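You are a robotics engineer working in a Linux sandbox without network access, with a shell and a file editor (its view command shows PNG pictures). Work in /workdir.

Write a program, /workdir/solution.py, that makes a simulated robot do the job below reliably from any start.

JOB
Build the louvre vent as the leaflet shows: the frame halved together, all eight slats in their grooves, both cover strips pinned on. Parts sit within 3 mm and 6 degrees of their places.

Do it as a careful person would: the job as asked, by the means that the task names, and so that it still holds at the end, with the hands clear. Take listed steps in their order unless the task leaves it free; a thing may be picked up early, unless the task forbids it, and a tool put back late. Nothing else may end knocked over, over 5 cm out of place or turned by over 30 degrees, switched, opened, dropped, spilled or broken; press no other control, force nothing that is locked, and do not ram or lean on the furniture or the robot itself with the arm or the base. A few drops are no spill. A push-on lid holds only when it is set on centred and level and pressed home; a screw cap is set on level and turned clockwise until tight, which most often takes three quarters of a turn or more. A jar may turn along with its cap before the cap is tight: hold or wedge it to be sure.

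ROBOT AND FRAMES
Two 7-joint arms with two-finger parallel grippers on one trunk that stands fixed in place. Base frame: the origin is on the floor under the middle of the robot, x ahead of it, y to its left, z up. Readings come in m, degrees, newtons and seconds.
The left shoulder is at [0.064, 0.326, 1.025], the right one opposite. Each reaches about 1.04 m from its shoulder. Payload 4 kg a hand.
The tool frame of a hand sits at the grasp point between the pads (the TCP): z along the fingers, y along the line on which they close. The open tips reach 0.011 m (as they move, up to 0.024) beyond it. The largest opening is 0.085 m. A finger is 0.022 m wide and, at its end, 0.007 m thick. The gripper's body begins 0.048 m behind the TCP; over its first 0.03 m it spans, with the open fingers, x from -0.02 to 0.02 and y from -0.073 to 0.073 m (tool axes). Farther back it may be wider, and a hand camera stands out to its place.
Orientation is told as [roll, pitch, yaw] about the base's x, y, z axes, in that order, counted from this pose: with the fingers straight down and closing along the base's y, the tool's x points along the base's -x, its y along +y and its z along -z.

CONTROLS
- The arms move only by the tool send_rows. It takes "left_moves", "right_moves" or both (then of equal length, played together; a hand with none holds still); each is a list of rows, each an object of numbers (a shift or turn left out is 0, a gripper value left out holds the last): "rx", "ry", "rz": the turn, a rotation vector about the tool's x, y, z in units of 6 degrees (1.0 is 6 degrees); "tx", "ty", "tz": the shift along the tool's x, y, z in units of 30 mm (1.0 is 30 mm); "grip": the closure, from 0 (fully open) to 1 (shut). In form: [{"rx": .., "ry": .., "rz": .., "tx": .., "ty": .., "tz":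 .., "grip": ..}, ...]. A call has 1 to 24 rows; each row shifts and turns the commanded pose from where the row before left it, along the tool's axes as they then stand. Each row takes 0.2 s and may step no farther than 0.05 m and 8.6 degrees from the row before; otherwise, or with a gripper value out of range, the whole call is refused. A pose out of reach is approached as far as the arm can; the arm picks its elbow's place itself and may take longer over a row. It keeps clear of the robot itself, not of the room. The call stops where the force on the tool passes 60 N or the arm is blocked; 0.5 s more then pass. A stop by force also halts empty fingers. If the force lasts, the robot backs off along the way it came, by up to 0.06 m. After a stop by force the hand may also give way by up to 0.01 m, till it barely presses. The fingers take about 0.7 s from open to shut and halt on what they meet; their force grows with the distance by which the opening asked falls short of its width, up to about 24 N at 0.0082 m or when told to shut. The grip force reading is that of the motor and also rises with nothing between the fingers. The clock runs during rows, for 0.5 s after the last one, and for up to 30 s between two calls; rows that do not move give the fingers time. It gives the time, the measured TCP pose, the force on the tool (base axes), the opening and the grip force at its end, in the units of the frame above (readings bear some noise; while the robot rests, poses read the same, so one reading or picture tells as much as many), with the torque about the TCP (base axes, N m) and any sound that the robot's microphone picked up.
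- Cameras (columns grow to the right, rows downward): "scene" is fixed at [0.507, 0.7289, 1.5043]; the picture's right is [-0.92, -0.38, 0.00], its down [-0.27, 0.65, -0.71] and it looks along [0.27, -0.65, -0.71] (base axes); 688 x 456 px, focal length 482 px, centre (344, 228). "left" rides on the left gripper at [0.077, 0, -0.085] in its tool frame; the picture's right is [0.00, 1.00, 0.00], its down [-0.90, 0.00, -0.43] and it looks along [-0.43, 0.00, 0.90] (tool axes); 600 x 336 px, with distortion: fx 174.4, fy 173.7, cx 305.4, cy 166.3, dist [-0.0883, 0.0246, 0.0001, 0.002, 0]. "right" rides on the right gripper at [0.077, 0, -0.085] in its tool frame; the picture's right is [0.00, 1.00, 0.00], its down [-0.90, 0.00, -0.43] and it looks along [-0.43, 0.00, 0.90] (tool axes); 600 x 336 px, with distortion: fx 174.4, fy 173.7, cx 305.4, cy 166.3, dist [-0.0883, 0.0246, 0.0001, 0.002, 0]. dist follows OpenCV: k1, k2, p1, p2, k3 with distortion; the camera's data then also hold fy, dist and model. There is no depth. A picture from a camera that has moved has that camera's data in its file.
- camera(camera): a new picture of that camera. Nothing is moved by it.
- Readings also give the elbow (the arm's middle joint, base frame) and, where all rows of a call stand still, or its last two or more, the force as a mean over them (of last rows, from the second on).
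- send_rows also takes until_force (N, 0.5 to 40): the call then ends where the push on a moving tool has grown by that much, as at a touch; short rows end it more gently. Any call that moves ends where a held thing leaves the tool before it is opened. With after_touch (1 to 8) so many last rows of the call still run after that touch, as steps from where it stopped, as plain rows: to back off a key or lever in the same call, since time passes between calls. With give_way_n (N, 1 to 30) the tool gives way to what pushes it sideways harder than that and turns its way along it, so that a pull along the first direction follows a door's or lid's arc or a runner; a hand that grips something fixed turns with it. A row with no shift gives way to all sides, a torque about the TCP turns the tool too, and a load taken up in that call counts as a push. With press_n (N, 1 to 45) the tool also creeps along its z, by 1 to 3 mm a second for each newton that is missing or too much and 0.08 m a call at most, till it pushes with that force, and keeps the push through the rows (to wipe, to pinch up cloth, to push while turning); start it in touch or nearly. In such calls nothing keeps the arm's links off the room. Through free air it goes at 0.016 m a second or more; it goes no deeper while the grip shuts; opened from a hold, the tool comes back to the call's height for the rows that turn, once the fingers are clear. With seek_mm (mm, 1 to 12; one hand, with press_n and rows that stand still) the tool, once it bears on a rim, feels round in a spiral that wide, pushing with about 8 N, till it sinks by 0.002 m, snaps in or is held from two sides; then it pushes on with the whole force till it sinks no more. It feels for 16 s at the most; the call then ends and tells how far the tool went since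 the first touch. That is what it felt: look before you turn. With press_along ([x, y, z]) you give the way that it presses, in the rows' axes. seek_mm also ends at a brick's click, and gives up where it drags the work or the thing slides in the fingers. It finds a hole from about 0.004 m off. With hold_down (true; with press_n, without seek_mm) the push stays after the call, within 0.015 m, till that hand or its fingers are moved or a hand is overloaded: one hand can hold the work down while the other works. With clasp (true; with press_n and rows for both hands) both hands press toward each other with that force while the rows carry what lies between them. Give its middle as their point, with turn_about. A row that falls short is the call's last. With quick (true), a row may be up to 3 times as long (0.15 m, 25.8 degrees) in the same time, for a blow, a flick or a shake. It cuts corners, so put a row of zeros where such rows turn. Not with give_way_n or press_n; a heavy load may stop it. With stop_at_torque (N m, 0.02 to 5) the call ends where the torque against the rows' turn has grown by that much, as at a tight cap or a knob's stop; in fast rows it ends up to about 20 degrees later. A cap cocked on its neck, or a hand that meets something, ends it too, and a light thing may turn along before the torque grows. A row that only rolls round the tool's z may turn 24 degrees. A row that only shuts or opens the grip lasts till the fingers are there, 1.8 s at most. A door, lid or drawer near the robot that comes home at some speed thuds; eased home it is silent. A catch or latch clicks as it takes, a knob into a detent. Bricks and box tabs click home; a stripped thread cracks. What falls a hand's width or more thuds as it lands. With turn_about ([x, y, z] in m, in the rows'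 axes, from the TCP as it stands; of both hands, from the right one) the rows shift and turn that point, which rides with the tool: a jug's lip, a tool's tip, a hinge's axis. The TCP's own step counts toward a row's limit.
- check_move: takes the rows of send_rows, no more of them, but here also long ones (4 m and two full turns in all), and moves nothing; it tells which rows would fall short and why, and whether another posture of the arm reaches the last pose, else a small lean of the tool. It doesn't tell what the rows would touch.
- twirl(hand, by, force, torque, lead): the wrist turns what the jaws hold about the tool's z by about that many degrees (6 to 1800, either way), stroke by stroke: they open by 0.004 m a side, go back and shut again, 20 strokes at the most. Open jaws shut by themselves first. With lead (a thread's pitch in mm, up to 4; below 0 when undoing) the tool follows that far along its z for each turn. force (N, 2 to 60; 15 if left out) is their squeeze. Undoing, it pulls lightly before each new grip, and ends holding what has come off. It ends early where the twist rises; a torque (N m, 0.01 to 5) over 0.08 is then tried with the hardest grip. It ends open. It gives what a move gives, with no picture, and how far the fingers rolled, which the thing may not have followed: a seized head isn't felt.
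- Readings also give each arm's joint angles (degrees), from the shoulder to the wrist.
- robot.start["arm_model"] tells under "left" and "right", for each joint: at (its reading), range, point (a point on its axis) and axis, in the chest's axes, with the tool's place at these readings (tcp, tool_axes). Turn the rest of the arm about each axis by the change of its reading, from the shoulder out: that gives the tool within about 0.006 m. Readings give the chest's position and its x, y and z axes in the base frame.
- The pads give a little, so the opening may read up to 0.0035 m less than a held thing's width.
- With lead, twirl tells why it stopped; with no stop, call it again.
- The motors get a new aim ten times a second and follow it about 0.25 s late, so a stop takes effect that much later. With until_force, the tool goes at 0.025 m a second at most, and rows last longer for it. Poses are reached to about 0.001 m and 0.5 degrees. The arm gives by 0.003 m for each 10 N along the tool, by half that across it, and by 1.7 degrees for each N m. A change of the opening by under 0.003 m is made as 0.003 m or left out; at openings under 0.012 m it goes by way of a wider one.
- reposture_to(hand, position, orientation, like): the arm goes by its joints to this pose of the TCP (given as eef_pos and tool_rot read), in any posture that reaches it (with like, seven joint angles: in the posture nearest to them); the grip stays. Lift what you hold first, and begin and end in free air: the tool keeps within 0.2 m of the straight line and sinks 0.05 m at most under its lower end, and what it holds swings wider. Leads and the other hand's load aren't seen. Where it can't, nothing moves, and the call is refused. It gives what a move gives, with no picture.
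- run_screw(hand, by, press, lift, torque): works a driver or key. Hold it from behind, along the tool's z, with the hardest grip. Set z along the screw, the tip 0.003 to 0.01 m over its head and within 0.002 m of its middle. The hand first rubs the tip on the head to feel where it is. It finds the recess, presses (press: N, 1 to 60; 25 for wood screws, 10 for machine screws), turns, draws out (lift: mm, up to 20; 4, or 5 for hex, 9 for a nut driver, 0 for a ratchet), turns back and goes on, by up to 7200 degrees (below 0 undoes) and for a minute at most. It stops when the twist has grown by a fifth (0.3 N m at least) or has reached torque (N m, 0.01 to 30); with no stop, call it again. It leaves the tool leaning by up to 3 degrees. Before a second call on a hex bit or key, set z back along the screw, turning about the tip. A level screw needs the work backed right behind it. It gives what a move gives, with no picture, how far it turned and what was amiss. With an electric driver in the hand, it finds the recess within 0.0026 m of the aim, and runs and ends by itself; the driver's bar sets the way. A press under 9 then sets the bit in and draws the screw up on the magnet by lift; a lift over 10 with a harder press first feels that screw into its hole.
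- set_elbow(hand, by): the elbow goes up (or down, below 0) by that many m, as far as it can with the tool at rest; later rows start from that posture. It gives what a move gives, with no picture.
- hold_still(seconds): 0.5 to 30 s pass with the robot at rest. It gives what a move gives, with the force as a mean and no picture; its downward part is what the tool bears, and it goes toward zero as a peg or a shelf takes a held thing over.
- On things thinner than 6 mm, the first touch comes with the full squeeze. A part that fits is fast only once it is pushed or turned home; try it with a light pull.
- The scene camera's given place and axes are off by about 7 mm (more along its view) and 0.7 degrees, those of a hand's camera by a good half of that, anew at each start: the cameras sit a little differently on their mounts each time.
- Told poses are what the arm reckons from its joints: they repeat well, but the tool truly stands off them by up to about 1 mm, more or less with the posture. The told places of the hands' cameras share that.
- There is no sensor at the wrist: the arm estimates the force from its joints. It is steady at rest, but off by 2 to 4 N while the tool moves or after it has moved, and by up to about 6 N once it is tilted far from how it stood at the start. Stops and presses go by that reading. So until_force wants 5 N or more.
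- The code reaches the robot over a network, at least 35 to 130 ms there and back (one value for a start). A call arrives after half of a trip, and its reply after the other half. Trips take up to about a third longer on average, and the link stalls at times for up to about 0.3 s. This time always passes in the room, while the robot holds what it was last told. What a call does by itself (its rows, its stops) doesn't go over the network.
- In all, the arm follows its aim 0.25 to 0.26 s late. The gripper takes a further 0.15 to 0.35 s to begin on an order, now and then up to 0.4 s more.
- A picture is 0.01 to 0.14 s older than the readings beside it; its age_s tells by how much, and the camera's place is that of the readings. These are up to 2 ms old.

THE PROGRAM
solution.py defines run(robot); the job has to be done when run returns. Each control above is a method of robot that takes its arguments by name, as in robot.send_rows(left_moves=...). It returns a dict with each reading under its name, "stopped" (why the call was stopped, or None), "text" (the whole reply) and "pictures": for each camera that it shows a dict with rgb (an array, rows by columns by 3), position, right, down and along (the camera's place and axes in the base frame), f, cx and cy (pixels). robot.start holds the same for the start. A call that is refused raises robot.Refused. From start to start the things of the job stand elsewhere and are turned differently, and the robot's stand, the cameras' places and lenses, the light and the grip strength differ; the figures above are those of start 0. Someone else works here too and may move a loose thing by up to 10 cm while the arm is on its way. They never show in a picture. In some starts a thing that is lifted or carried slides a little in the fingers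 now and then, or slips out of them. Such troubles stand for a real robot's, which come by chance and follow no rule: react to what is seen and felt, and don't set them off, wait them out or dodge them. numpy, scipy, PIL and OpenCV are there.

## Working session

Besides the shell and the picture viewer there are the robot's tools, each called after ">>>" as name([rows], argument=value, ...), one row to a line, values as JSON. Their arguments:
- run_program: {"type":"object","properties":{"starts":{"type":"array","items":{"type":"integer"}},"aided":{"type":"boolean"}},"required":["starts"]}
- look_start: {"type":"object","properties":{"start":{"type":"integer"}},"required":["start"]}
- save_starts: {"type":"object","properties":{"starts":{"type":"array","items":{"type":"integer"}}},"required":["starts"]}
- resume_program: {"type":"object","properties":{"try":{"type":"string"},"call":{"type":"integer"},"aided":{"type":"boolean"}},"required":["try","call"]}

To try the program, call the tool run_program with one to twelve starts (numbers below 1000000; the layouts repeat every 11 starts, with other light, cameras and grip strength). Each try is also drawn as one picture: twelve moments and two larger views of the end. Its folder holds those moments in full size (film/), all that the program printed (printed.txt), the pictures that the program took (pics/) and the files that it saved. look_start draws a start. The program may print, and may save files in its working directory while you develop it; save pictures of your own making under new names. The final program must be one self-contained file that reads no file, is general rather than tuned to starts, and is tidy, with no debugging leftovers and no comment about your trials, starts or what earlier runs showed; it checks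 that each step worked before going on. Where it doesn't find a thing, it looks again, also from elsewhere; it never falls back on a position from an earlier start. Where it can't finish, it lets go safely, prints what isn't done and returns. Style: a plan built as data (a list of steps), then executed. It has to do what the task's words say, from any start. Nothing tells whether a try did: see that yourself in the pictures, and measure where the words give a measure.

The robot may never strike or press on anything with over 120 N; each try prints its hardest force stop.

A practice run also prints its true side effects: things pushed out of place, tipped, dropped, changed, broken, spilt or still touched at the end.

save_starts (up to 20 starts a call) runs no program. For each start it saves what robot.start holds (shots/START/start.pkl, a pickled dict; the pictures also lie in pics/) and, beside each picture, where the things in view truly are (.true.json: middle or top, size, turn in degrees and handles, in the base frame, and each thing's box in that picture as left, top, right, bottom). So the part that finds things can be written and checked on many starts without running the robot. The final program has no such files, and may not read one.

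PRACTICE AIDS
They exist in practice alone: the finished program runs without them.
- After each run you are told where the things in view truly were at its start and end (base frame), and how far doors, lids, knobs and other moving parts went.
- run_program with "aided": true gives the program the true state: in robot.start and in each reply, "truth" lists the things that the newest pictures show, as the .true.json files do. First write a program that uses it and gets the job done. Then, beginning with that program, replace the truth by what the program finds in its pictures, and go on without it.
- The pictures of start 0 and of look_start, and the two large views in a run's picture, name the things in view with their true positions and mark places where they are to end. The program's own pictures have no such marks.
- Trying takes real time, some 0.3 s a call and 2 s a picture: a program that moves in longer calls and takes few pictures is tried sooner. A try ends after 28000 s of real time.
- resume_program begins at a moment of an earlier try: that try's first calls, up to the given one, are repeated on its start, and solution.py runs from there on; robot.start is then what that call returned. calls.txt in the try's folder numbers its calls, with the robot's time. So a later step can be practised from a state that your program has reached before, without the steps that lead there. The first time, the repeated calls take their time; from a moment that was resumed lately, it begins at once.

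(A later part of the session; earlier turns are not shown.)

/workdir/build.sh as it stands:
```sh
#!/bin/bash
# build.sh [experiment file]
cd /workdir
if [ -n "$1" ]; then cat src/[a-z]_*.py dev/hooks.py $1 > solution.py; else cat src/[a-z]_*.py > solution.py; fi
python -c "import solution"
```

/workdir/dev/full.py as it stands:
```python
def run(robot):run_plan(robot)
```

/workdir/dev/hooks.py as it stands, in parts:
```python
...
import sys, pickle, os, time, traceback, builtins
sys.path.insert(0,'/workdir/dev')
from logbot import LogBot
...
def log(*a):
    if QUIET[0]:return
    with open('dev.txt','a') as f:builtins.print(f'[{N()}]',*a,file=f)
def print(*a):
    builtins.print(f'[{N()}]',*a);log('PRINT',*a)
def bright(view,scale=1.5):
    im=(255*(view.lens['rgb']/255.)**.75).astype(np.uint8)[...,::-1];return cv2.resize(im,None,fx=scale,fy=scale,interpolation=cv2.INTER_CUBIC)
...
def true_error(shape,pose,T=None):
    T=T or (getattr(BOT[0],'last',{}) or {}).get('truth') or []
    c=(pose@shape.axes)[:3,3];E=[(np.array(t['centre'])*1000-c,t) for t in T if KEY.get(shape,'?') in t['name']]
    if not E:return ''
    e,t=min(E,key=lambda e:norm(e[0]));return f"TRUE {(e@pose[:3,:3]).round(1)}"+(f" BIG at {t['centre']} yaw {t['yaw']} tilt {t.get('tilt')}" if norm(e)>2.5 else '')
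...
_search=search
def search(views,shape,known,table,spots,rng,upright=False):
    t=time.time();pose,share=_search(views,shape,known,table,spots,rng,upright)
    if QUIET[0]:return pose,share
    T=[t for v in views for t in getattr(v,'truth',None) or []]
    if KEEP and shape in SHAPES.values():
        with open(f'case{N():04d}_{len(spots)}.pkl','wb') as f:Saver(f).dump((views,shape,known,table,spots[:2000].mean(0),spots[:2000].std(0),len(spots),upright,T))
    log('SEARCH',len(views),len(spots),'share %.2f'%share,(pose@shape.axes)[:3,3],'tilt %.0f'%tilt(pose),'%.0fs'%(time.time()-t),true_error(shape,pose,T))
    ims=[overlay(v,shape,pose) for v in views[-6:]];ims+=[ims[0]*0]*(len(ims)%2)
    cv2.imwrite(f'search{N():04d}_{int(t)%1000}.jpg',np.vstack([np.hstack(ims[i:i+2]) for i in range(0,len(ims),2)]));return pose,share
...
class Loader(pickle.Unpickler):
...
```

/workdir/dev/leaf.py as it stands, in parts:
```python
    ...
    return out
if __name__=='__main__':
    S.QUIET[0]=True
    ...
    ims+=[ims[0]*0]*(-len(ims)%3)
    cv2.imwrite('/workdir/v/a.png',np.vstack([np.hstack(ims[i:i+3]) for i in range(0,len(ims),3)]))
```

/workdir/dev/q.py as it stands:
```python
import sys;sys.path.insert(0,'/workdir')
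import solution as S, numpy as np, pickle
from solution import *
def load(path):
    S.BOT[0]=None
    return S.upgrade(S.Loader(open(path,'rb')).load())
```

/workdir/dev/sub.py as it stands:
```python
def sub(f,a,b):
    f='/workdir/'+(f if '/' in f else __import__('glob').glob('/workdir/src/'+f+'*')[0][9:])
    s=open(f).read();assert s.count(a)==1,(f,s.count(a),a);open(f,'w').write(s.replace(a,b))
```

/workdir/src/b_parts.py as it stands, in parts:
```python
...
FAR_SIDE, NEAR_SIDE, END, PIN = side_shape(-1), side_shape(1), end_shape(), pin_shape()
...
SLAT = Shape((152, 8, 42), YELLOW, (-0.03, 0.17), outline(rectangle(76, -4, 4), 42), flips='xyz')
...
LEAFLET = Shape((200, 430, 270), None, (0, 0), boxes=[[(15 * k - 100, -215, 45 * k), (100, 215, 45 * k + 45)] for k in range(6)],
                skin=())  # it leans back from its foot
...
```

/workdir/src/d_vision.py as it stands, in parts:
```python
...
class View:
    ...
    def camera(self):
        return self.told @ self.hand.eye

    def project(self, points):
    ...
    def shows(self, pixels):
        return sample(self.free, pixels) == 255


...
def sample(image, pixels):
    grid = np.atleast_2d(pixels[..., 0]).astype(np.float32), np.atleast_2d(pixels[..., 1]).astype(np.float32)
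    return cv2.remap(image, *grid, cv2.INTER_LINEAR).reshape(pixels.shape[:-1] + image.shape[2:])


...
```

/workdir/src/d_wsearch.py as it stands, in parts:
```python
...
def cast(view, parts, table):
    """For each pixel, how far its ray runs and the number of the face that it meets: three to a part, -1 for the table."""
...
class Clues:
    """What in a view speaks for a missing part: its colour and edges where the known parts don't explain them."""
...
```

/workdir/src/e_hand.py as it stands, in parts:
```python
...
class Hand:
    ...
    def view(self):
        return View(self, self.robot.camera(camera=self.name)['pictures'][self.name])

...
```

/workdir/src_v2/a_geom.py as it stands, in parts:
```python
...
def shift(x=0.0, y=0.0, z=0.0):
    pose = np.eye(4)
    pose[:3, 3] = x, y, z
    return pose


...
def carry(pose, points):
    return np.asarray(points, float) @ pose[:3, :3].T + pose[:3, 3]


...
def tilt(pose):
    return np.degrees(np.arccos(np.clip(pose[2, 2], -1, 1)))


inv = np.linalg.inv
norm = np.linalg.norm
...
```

View /workdir/v/a.jpg

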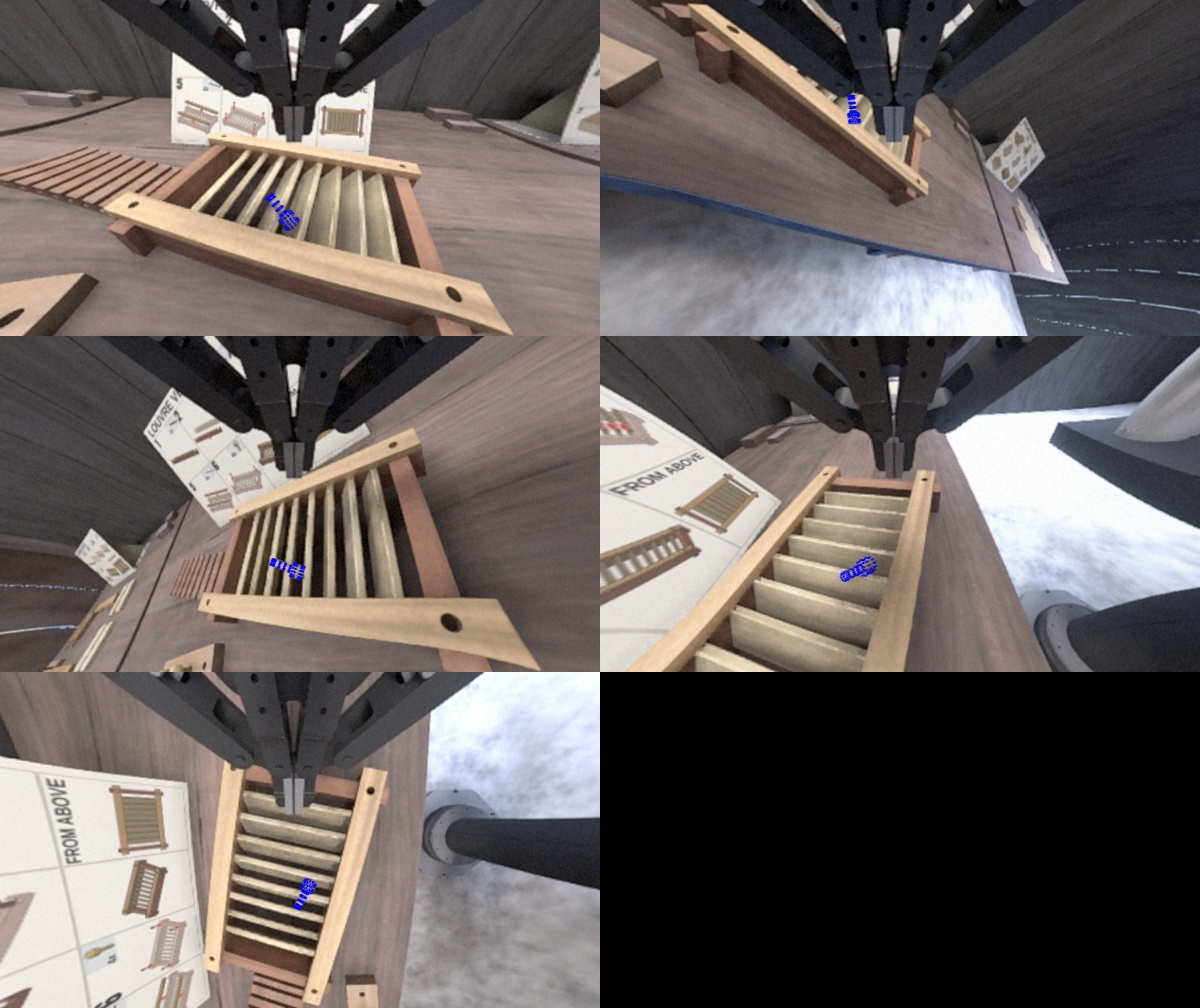

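```bash
cd /workdir; cat > dev/case.py <<'E'
import sys,time,glob;sys.path.insert(0,'/workdir/dev')
from q import *
S.QUIET[0]=True
def case(path):return S.Loader(open(path,'rb')).load()
def crops(views,point,shape=None,pose=None,r=45,k=3,n=10):
    ims=[]
    for v in views[-n:]:
        u=v.project(carry(inv(v.camera)@v.warp,[point]))[0].round().astype(int)
        im=S.bright(v,1);cut=lambda im:cv2.resize(cv2.getRectSubPix(im,(2*r,2*r),tuple(u.astype(float))),None,fx=k,fy=k,interpolation=cv2.INTER_CUBIC)
        a=cut(im);b=a.copy()
        if pose is not None:
            rows=shape.skin;rows=rows[np.cross(rows[:,3:6],rows[:,6:9]).any(1)]
            for w in v.project(carry(inv(v.camera)@v.warp@pose,rows[:,:3])):cv2.circle(b,tuple(((w-u+r)*k).astype(int)),1,(255,0,0),-1)
        ims.append(np.vstack([a[::-1,::-1],b[::-1,::-1]]))
    return np.hstack(ims)
def redo(path,seed=0):
    views,shape,known,table,m,s,n,up,T=case(path);rng=np.random.default_rng(seed)
    for p in known+[q for v in views for q in v.held]:p.shape=p.shape
    t=time.time();pose,share=S._search(views,shape,known,table,rng.normal(m,s,(n,2)),rng,up)
    print(path[-28:],'share %.2f'%share,(pose@shape.axes)[:3,3],'tilt %.0f'%tilt(pose),'%.0fs'%(time.time()-t),S.true_error(shape,pose,T)[:90])
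    return views,shape,known,pose
if __name__=='__main__':
    out=[]
    for p in sys.argv[1:]:
        views,shape,known,pose=redo(p);out.append(crops(views,(pose@shape.axes)[:3,3],shape,pose,*((45,3) if shape is PIN else (135,1)),n=5))
    cv2.imwrite('/workdir/v/a.png',np.vstack(out))
E
python dev/case.py runs/030_start5/case0294_80000.pkl runs/030_start5/case0323_30000.pkl; ./lg 030_start5 283 294 all | grep "  move" | cut -c1-170
```

```text
[0] 30_start5/case0294_80000.pkl share 0.17 [678.64  10.44 785.37] tilt 131 6s TRUE [  30.3  250.4 -117.3] BIG at [0.575, 0.268, 0.769] yaw -82.0 tilt 0
[0] 30_start5/case0323_30000.pkl share 0.20 [678.56   7.1  763.95] tilt 29 6s TRUE [-273.7  -12.5  -61.1] BIG at [0.575, 0.268, 0.769] yaw -82.0 tilt 0
[284]   move left [ 479.8  361.4 1018.9] err [-0.17  1.46 -1.39] F [-0.9  1.   0.9] w 0.0 st 517 
[285]   move right [670.8   0.8 892.4] err [ 0.12 -0.37 -0.64] F [-1.4 -0.8  0.2] w 0.0 st 590 
[287]   move right [549.   21.7 893.1] err [ 0.14 -0.66  0.1 ] F [ 0.6 -0.6  0.8] w 0.0 st 707 
[289]   move right [700.9 -86.2 892.9] err [ 0.68 -0.26 -0.01] F [-0.6  1.5  1.1] w 0.0 st 573 
[291]   move right [633.8 -18.6 893.3] err [-0.18  0.31 -0.11] F [ 1.5 -2.2  2.1] w 0.0 st 704 
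[293]   move right [ 674.5 -113.3  885.7] err [ 0.15 -0.02 -0.05] F [-1.4  0.1  1.1] w 0.0 st 586 
```

View /workdir/v/a.png

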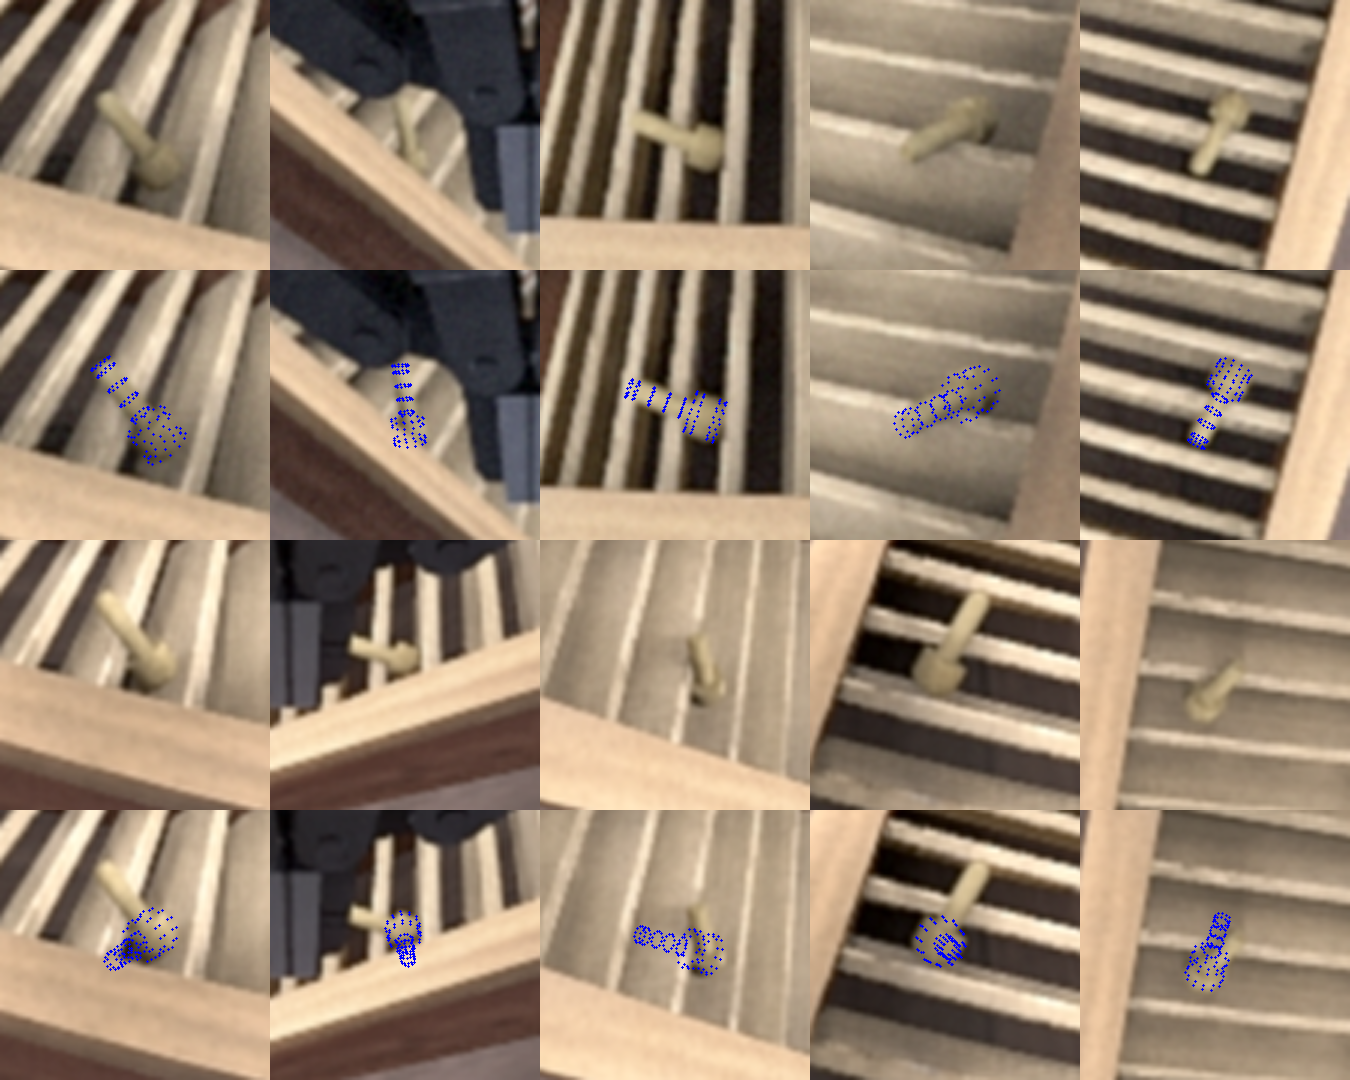

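```bash
cd /workdir; cat > /tmp/t.py <<'E'
import sys;sys.path.insert(0,'/workdir/dev')
from case import *
out=[]
for p in('runs/030_start5/case0294_80000.pkl','runs/030_start5/case0323_30000.pkl'):
    views,shape,known,table,m,s,n,up,T=case(p)
    if not out:pose=redo(p)[3]
    rows=[]
    for v in views:
        c=Clues(v,shape,known,table);far,face=cast(v,known,table)
        logs=np.log(cv2.GaussianBlur(v.image,(0,0),.7)+4);tint=logs[...,:2]-logs[...,1:]
        ref=np.median(tint[(v.free>0)&(face<0)&(far<max(350,np.percentile(far[face<0],40)))],0);tint-=ref
        u=v.project(carry(inv(v.camera)@v.warp@pose,[(0,0,19),(0,0,32),(0,0,12)]))
        slat=np.isin(face//3,[i for i,q in enumerate(known) if q.shape is SLAT])&(v.free>0)
        print('ref',ref,'head',sample(tint,u)[1],'shank',sample(tint,u)[2],'slat',np.median(tint[slat],0),tint[slat].std(0))
        cut=lambda im:cv2.resize(cv2.getRectSubPix(np.clip(im,0,255).astype(np.uint8),(90,90),tuple(u[0].astype(float))),None,fx=3,fy=3,interpolation=0)[::-1,::-1]
        rows.append(np.vstack([cut(128+600*tint[...,0]),cut(600*tint[...,1]),cut(128+100*c.layers[...,0])]))
    out.append(np.hstack(rows))
cv2.imwrite('v/a.png',cv2.resize(np.vstack(out),None,fx=.75,fy=.75))
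E
python /tmp/t.py
```

```text
[0] 30_start5/case0294_80000.pkl share 0.17 [678.64  10.44 785.37] tilt 131 6s TRUE [  30.3  250.4 -117.3] BIG at [0.575, 0.268, 0.769] yaw -82.0 tilt 0
[0] ref [0.16 0.04] head [-0.02  0.29] shank [-0.04  0.3 ] slat [-0.04  0.16] [0.02 0.03]
[0] ref [ 0.03 -0.04] head [0.14 0.38] shank [0.08 0.33] slat [0.11 0.29] [0.02 0.06]
[0] ref [0.17 0.05] head [-0.03  0.3 ] shank [-0.05  0.27] slat [-0.05  0.14] [0.05 0.09]
[0] ref [-0.01 -0.05] head [0.15 0.38] shank [0.12 0.36] slat [0.14 0.25] [0.02 0.02]
[0] ref [0.15 0.03] head [-0.02  0.34] shank [-0.03  0.29] slat [-0.02  0.16] [0.02 0.03]
[0] ref [0.19 0.06] head [-0.02  0.31] shank [-0.05  0.26] slat [-0.04  0.15] [0.03 0.04]
[0] ref [0.17 0.03] head [-0.    0.35] shank [-0.04  0.28] slat [-0.02  0.17] [0.03 0.03]
[0] ref [0.2  0.05] head [-0.01  0.34] shank [-0.04  0.31] slat [-0.04  0.17] [0.02 0.02]
[0] ref [0.17 0.04] head [0.01 0.35] shank [-0.03  0.28] slat [-0.02  0.16] [0.05 0.07]
[0] ref [0.17 0.03] head [-0.02  0.32] shank [-0.03  0.3 ] slat [-0.01  0.19] [0.01 0.03]
```

View /workdir/v/a.png

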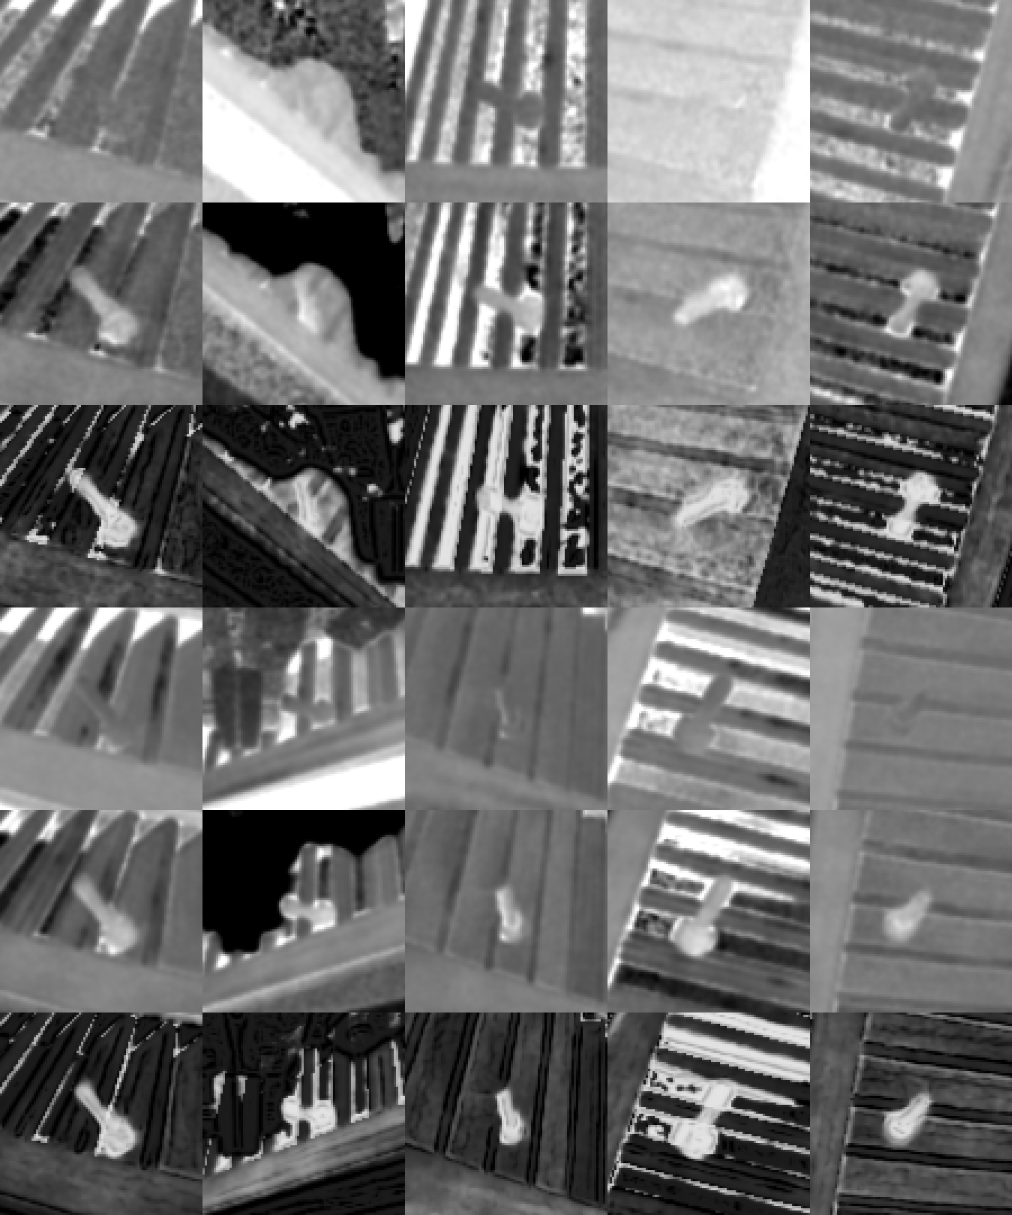

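```bash
cd /workdir; cat > /tmp/e.py <<'E'
import sys;sys.path.insert(0,'/workdir/dev')
from sub import sub
sub('d_w','''    """For each pixel, how far its ray runs and the number of the face that it meets: three to a part, -1 for the table."""''','''    """For each pixel: how far its ray runs, where it ends, and on which face (three to a part, -1 for the table)."""''')
sub('d_w','''    return far.reshape(rows, columns), face.reshape(rows, columns)''','''    ends = camera[:3, 3] + far[:, None] * rays
    return far.reshape(rows, columns), ends.reshape(rows, columns, 3), face.reshape(rows, columns)''')
sub('d_w','far, face = cast(','far, ends, face = cast(')
sub('d_w','''        tint = logs[..., :2] - logs[..., 1:]
        tint -= np.median(tint[(view.free > 0) & (face < 0) & (far < max(350, np.percentile(far[face < 0], 40)))], 0)
''','''        bare = (view.free > 0) & (face < 0) & (abs(ends[..., :2] - (740, 0)) < (200, 520)).all(2)
        logs -= np.median(logs[bare], 0) if bare.any() else np.median(logs, (0, 1))
        tint = logs[..., :2] - logs[..., 1:]
''')
sub('d_w','''        explained = cv2''','''        if shape is PIN:  # it is bright, unlike the yellow shade between slats, and too slim to have plain faces
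            colour = np.clip(4 * logs[..., 1], -1, colour)
        else:
            colour -= 0.6 * norm(grain, axis=2)
        explained = cv2''')
sub('d_w','np.dstack([colour - 0.6 * norm(grain, axis=2), grain','np.dstack([colour, grain')
sub('b_','(-0.04, 0.28)','(-0.03, 0.3)')
E
python /tmp/e.py; ./build.sh dev/full.py;  python dev/case.py runs/030_start5/case0{294_80000,323_30000,374_80000,363_30000,313_250000}.pkl; python -c "
import cv2;im=cv2.imread('/workdir/v/a.png');cv2.imwrite('/workdir/v/a.png',cv2.resize(im[:1080],None,fx=.8,fy=.8))"
```

```text
[0] 30_start5/case0294_80000.pkl share 0.13 [844.85 -81.96 806.25] tilt 130 6s TRUE [-125.3 -348.   244.6] BIG at [0.575, 0.268, 0.769] yaw -82.0 tilt 0
[0] 30_start5/case0323_30000.pkl share 0.03 [677.33   7.71 763.7 ] tilt 28 6s TRUE [ 202.5 -177.2  -76.3] BIG at [0.575, 0.268, 0.769] yaw -82.0 tilt 0
[0] 30_start5/case0374_80000.pkl share 0.16 [822.49 -31.84 832.28] tilt 130 6s TRUE [-128.7  295.3  226.7] BIG at [0.575, 0.268, 0.769] yaw -82.0 tilt 0
[0] 30_start5/case0363_30000.pkl share -0.07 [652.27 -31.62 746.88] tilt 88 6s TRUE [ 276.5  -35.4 -136.2] BIG at [0.575, 0.268, 0.769] yaw -82.0 tilt 0
[0] 0_start5/case0313_250000.pkl share 0.10 [845.3   72.49 820.6 ] tilt 50 15s TRUE [ -81.7 -273.2  180.7] BIG at [0.575, 0.268, 0.769] yaw -82.0 tilt 0
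```

View /workdir/v/a.png

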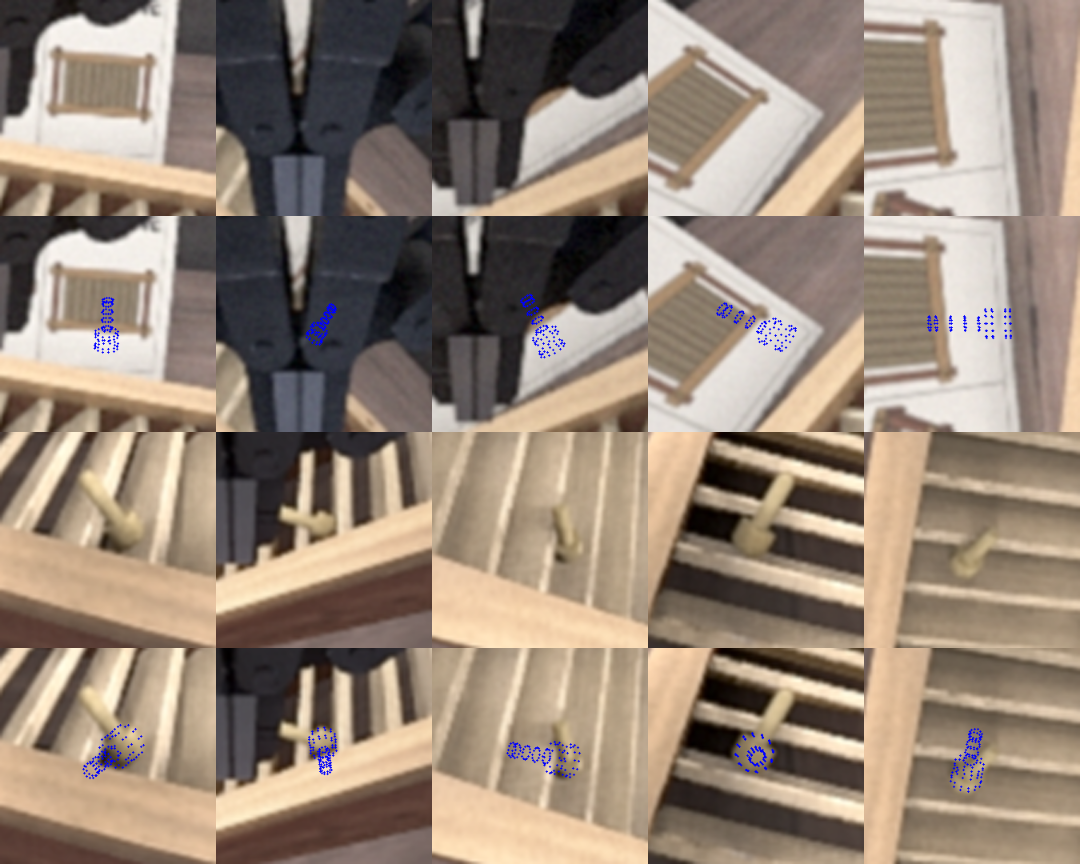

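```bash
cd /workdir; cat > /tmp/t.py <<'E'
import sys;sys.path.insert(0,'/workdir/dev')
from case import *
out=[]
pose=shift(678.5,10.3,785.6)
for p in('runs/030_start5/case0294_80000.pkl','runs/030_start5/case0323_30000.pkl'):
    views,shape,known,table,m,s,n,up,T=case(p)
    print([(q.name,q.pose[:3,3]) for q in known if q.shape is LEAFLET])
    rows=[]
    for v in views:
        c=Clues(v,shape,known,table);far,ends,face=cast(v,known,table)
        logs=np.log(cv2.GaussianBlur(v.image,(0,0),.7)+4)
        bare = (v.free > 0) & (face < 0) & (abs(ends[..., :2] - (740, 0)) < (200, 520)).all(2)
        ref=np.median(logs[bare],0);logs-=ref
        u=v.project(carry(inv(v.camera)@v.warp@pose,[(0,0,0)]))
        print('ref',np.exp(ref),-np.diff(ref),'pin',sample(logs,u)[0])
        cut=lambda im:cv2.resize(cv2.getRectSubPix(np.clip(im,0,255).astype(np.uint8),(90,90),tuple(u[0].astype(float))),None,fx=2,fy=2,interpolation=0)[::-1,::-1]
        rows.append(np.vstack([cut(128+100*logs[...,1]),cut(128+100*c.layers[...,0]),cv2.resize(((c.far>0)*(128+100*c.layers[...,0])).astype(np.uint8),(180,100))[::-1,::-1]]))
    out.append(np.hstack(rows))
cv2.imwrite('v/a.png',np.vstack(out))
E
python /tmp/t.py
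```

```text
[0] [('leaflet', array([980.,   0., 740.]))]
[0] ref [124.54 106.1  102.19] [0.16 0.04] pin [ 0.08  0.1  -0.2 ]
[0] ref [99.6  84.62 81.65] [0.16 0.04] pin [0.33 0.37 0.07]
[0] ref [87.91 73.99 69.69] [0.17 0.06] pin [0.74 0.79 0.53]
[0] ref [108.44  92.11  89.97] [0.16 0.02] pin [ 0.19  0.23 -0.07]
[0] ref [122.5  103.89  98.97] [0.16 0.05] pin [0.46 0.5  0.24]
[0] [('leaflet', array([980.,   0., 740.]))]
[0] ref [140.73 116.24 110.16] [0.19 0.05] pin [0.27 0.32 0.04]
[0] ref [115.45  95.6   88.89] [0.19 0.07] pin [0.53 0.57 0.32]
[0] ref [121.14  99.53  94.25] [0.2  0.05] pin [ 0.16  0.18 -0.14]
[0] ref [133.25 109.95 102.31] [0.19 0.07] pin [0.32 0.37 0.11]
[0] ref [114.8   94.51  89.43] [0.19 0.06] pin [0.36 0.4  0.12]
```

View /workdir/v/a.png

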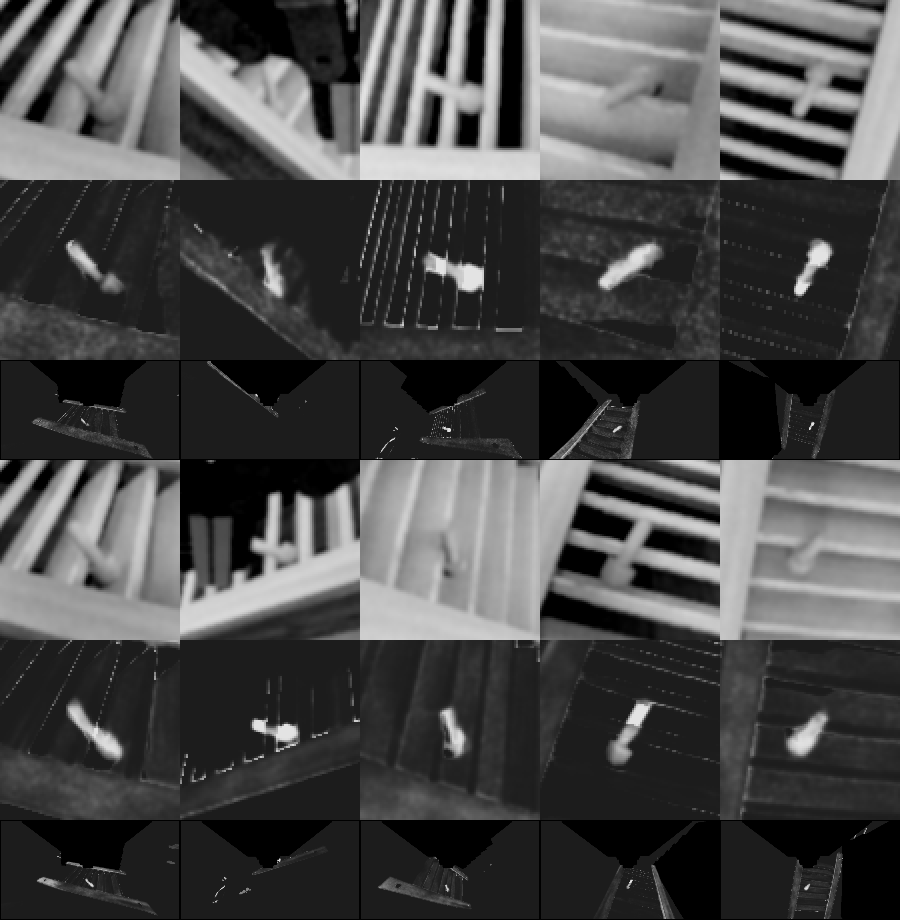

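```bash
cd /workdir; cat > /tmp/e.py <<'E'
import sys;sys.path.insert(0,'/workdir/dev')
from sub import sub
sub('d_w','colour = np.clip(4 * logs[..., 1], -1, colour)','colour = np.maximum(np.minimum(colour, 3 * logs[..., 1] + 1), -0.3)')
E
python /tmp/e.py; ./build.sh dev/full.py;  python dev/case.py runs/030_start5/case0{294_80000,323_30000,374_80000,363_30000,313_250000,403_30000,414_80000,443_30000}.pkl; python -c "
import cv2;im=cv2.imread('/workdir/v/a.png');cv2.imwrite('/workdir/v/a.png',cv2.resize(im[:1080],None,fx=.8,fy=.8))"
```

```text
[0] 30_start5/case0294_80000.pkl share 0.13 [678.    10.31 786.57] tilt 134 6s TRUE [ 234.3  -91.1 -118.8] BIG at [0.575, 0.268, 0.769] yaw -82.0 tilt 0
[0] 30_start5/case0323_30000.pkl share 0.13 [678.38   8.94 784.59] tilt 132 6s TRUE [-247.9   36.9 -123.3] BIG at [0.575, 0.268, 0.769] yaw -82.0 tilt 0
[0] 30_start5/case0374_80000.pkl share 0.13 [678.28  10.09 785.57] tilt 135 6s TRUE [ 242.3   71.4 -116.8] BIG at [0.575, 0.268, 0.769] yaw -82.0 tilt 0
[0] 30_start5/case0363_30000.pkl share 0.12 [678.14   8.96 784.24] tilt 134 6s TRUE [-220.6 -114.2 -127.6] BIG at [0.575, 0.268, 0.769] yaw -82.0 tilt 0
[0] 0_start5/case0313_250000.pkl share 0.12 [678.27  10.28 786.27] tilt 135 17s TRUE [-115.1  227.8 -110.7] BIG at [0.575, 0.268, 0.769] yaw -82.0 tilt 0
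[0] 30_start5/case0403_30000.pkl share 0.13 [678.14   9.09 784.52] tilt 133 6s TRUE [-236.7   75.2 -127.5] BIG at [0.575, 0.268, 0.769] yaw -82.0 tilt 0
[0] 30_start5/case0414_80000.pkl share 0.15 [678.35  10.09 785.65] tilt 135 6s TRUE [ 204.1 -149.  -116.7] BIG at [0.575, 0.268, 0.769] yaw -82.0 tilt 0
[0] 30_start5/case0443_30000.pkl share 0.15 [678.08   9.02 784.74] tilt 134 7s TRUE [-250.9   32.7 -118. ] BIG at [0.575, 0.268, 0.769] yaw -82.0 tilt 0
```

View /workdir/v/a.png

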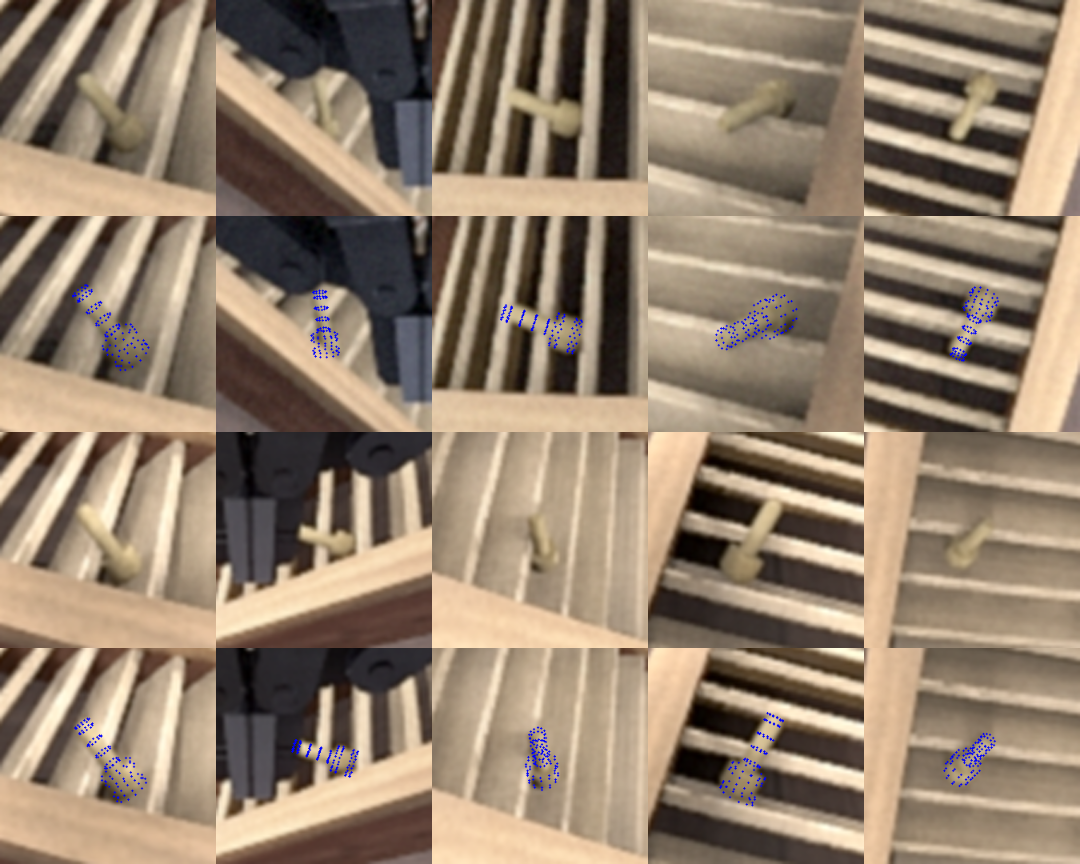

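```bash
cd /workdir; cat > /tmp/t.py <<'E'
import sys;sys.path.insert(0,'/workdir/dev')
from case import *
views,shape,known,table,m,s,n,up,T=case('runs/030_start5/case0313_250000.pkl')
pins=[p for p in known if p.shape is PIN];out=[]
c=[(norm(v.camera[:3,3]-p.pose[:3,3]),i,j) for i,v in enumerate(views) for j,p in enumerate(pins) if v.shows(v.project(carry(inv(v.camera)@p.pose,[(0,0,20)]))).all()]
for d,i,j in sorted(c)[:4]:
    print(d);out.append(crops([views[i]],carry(pins[j].pose,(0,0,22)),PIN,pins[j].pose,r=28,k=6))
cv2.imwrite('v/a.png',np.hstack(out))
im=cv2.imread('runs/030_start5/fit0276.jpg');cv2.imwrite('v/b.png',cv2.resize(im[150:400,200:700],None,fx=2.5,fy=2.5,interpolation=cv2.INTER_CUBIC))
E
python /tmp/t.py
```

```text
[0] 265.9913880277644
[0] 267.9303217762799
[0] 269.4516277232941
[0] 285.37868425018684
```

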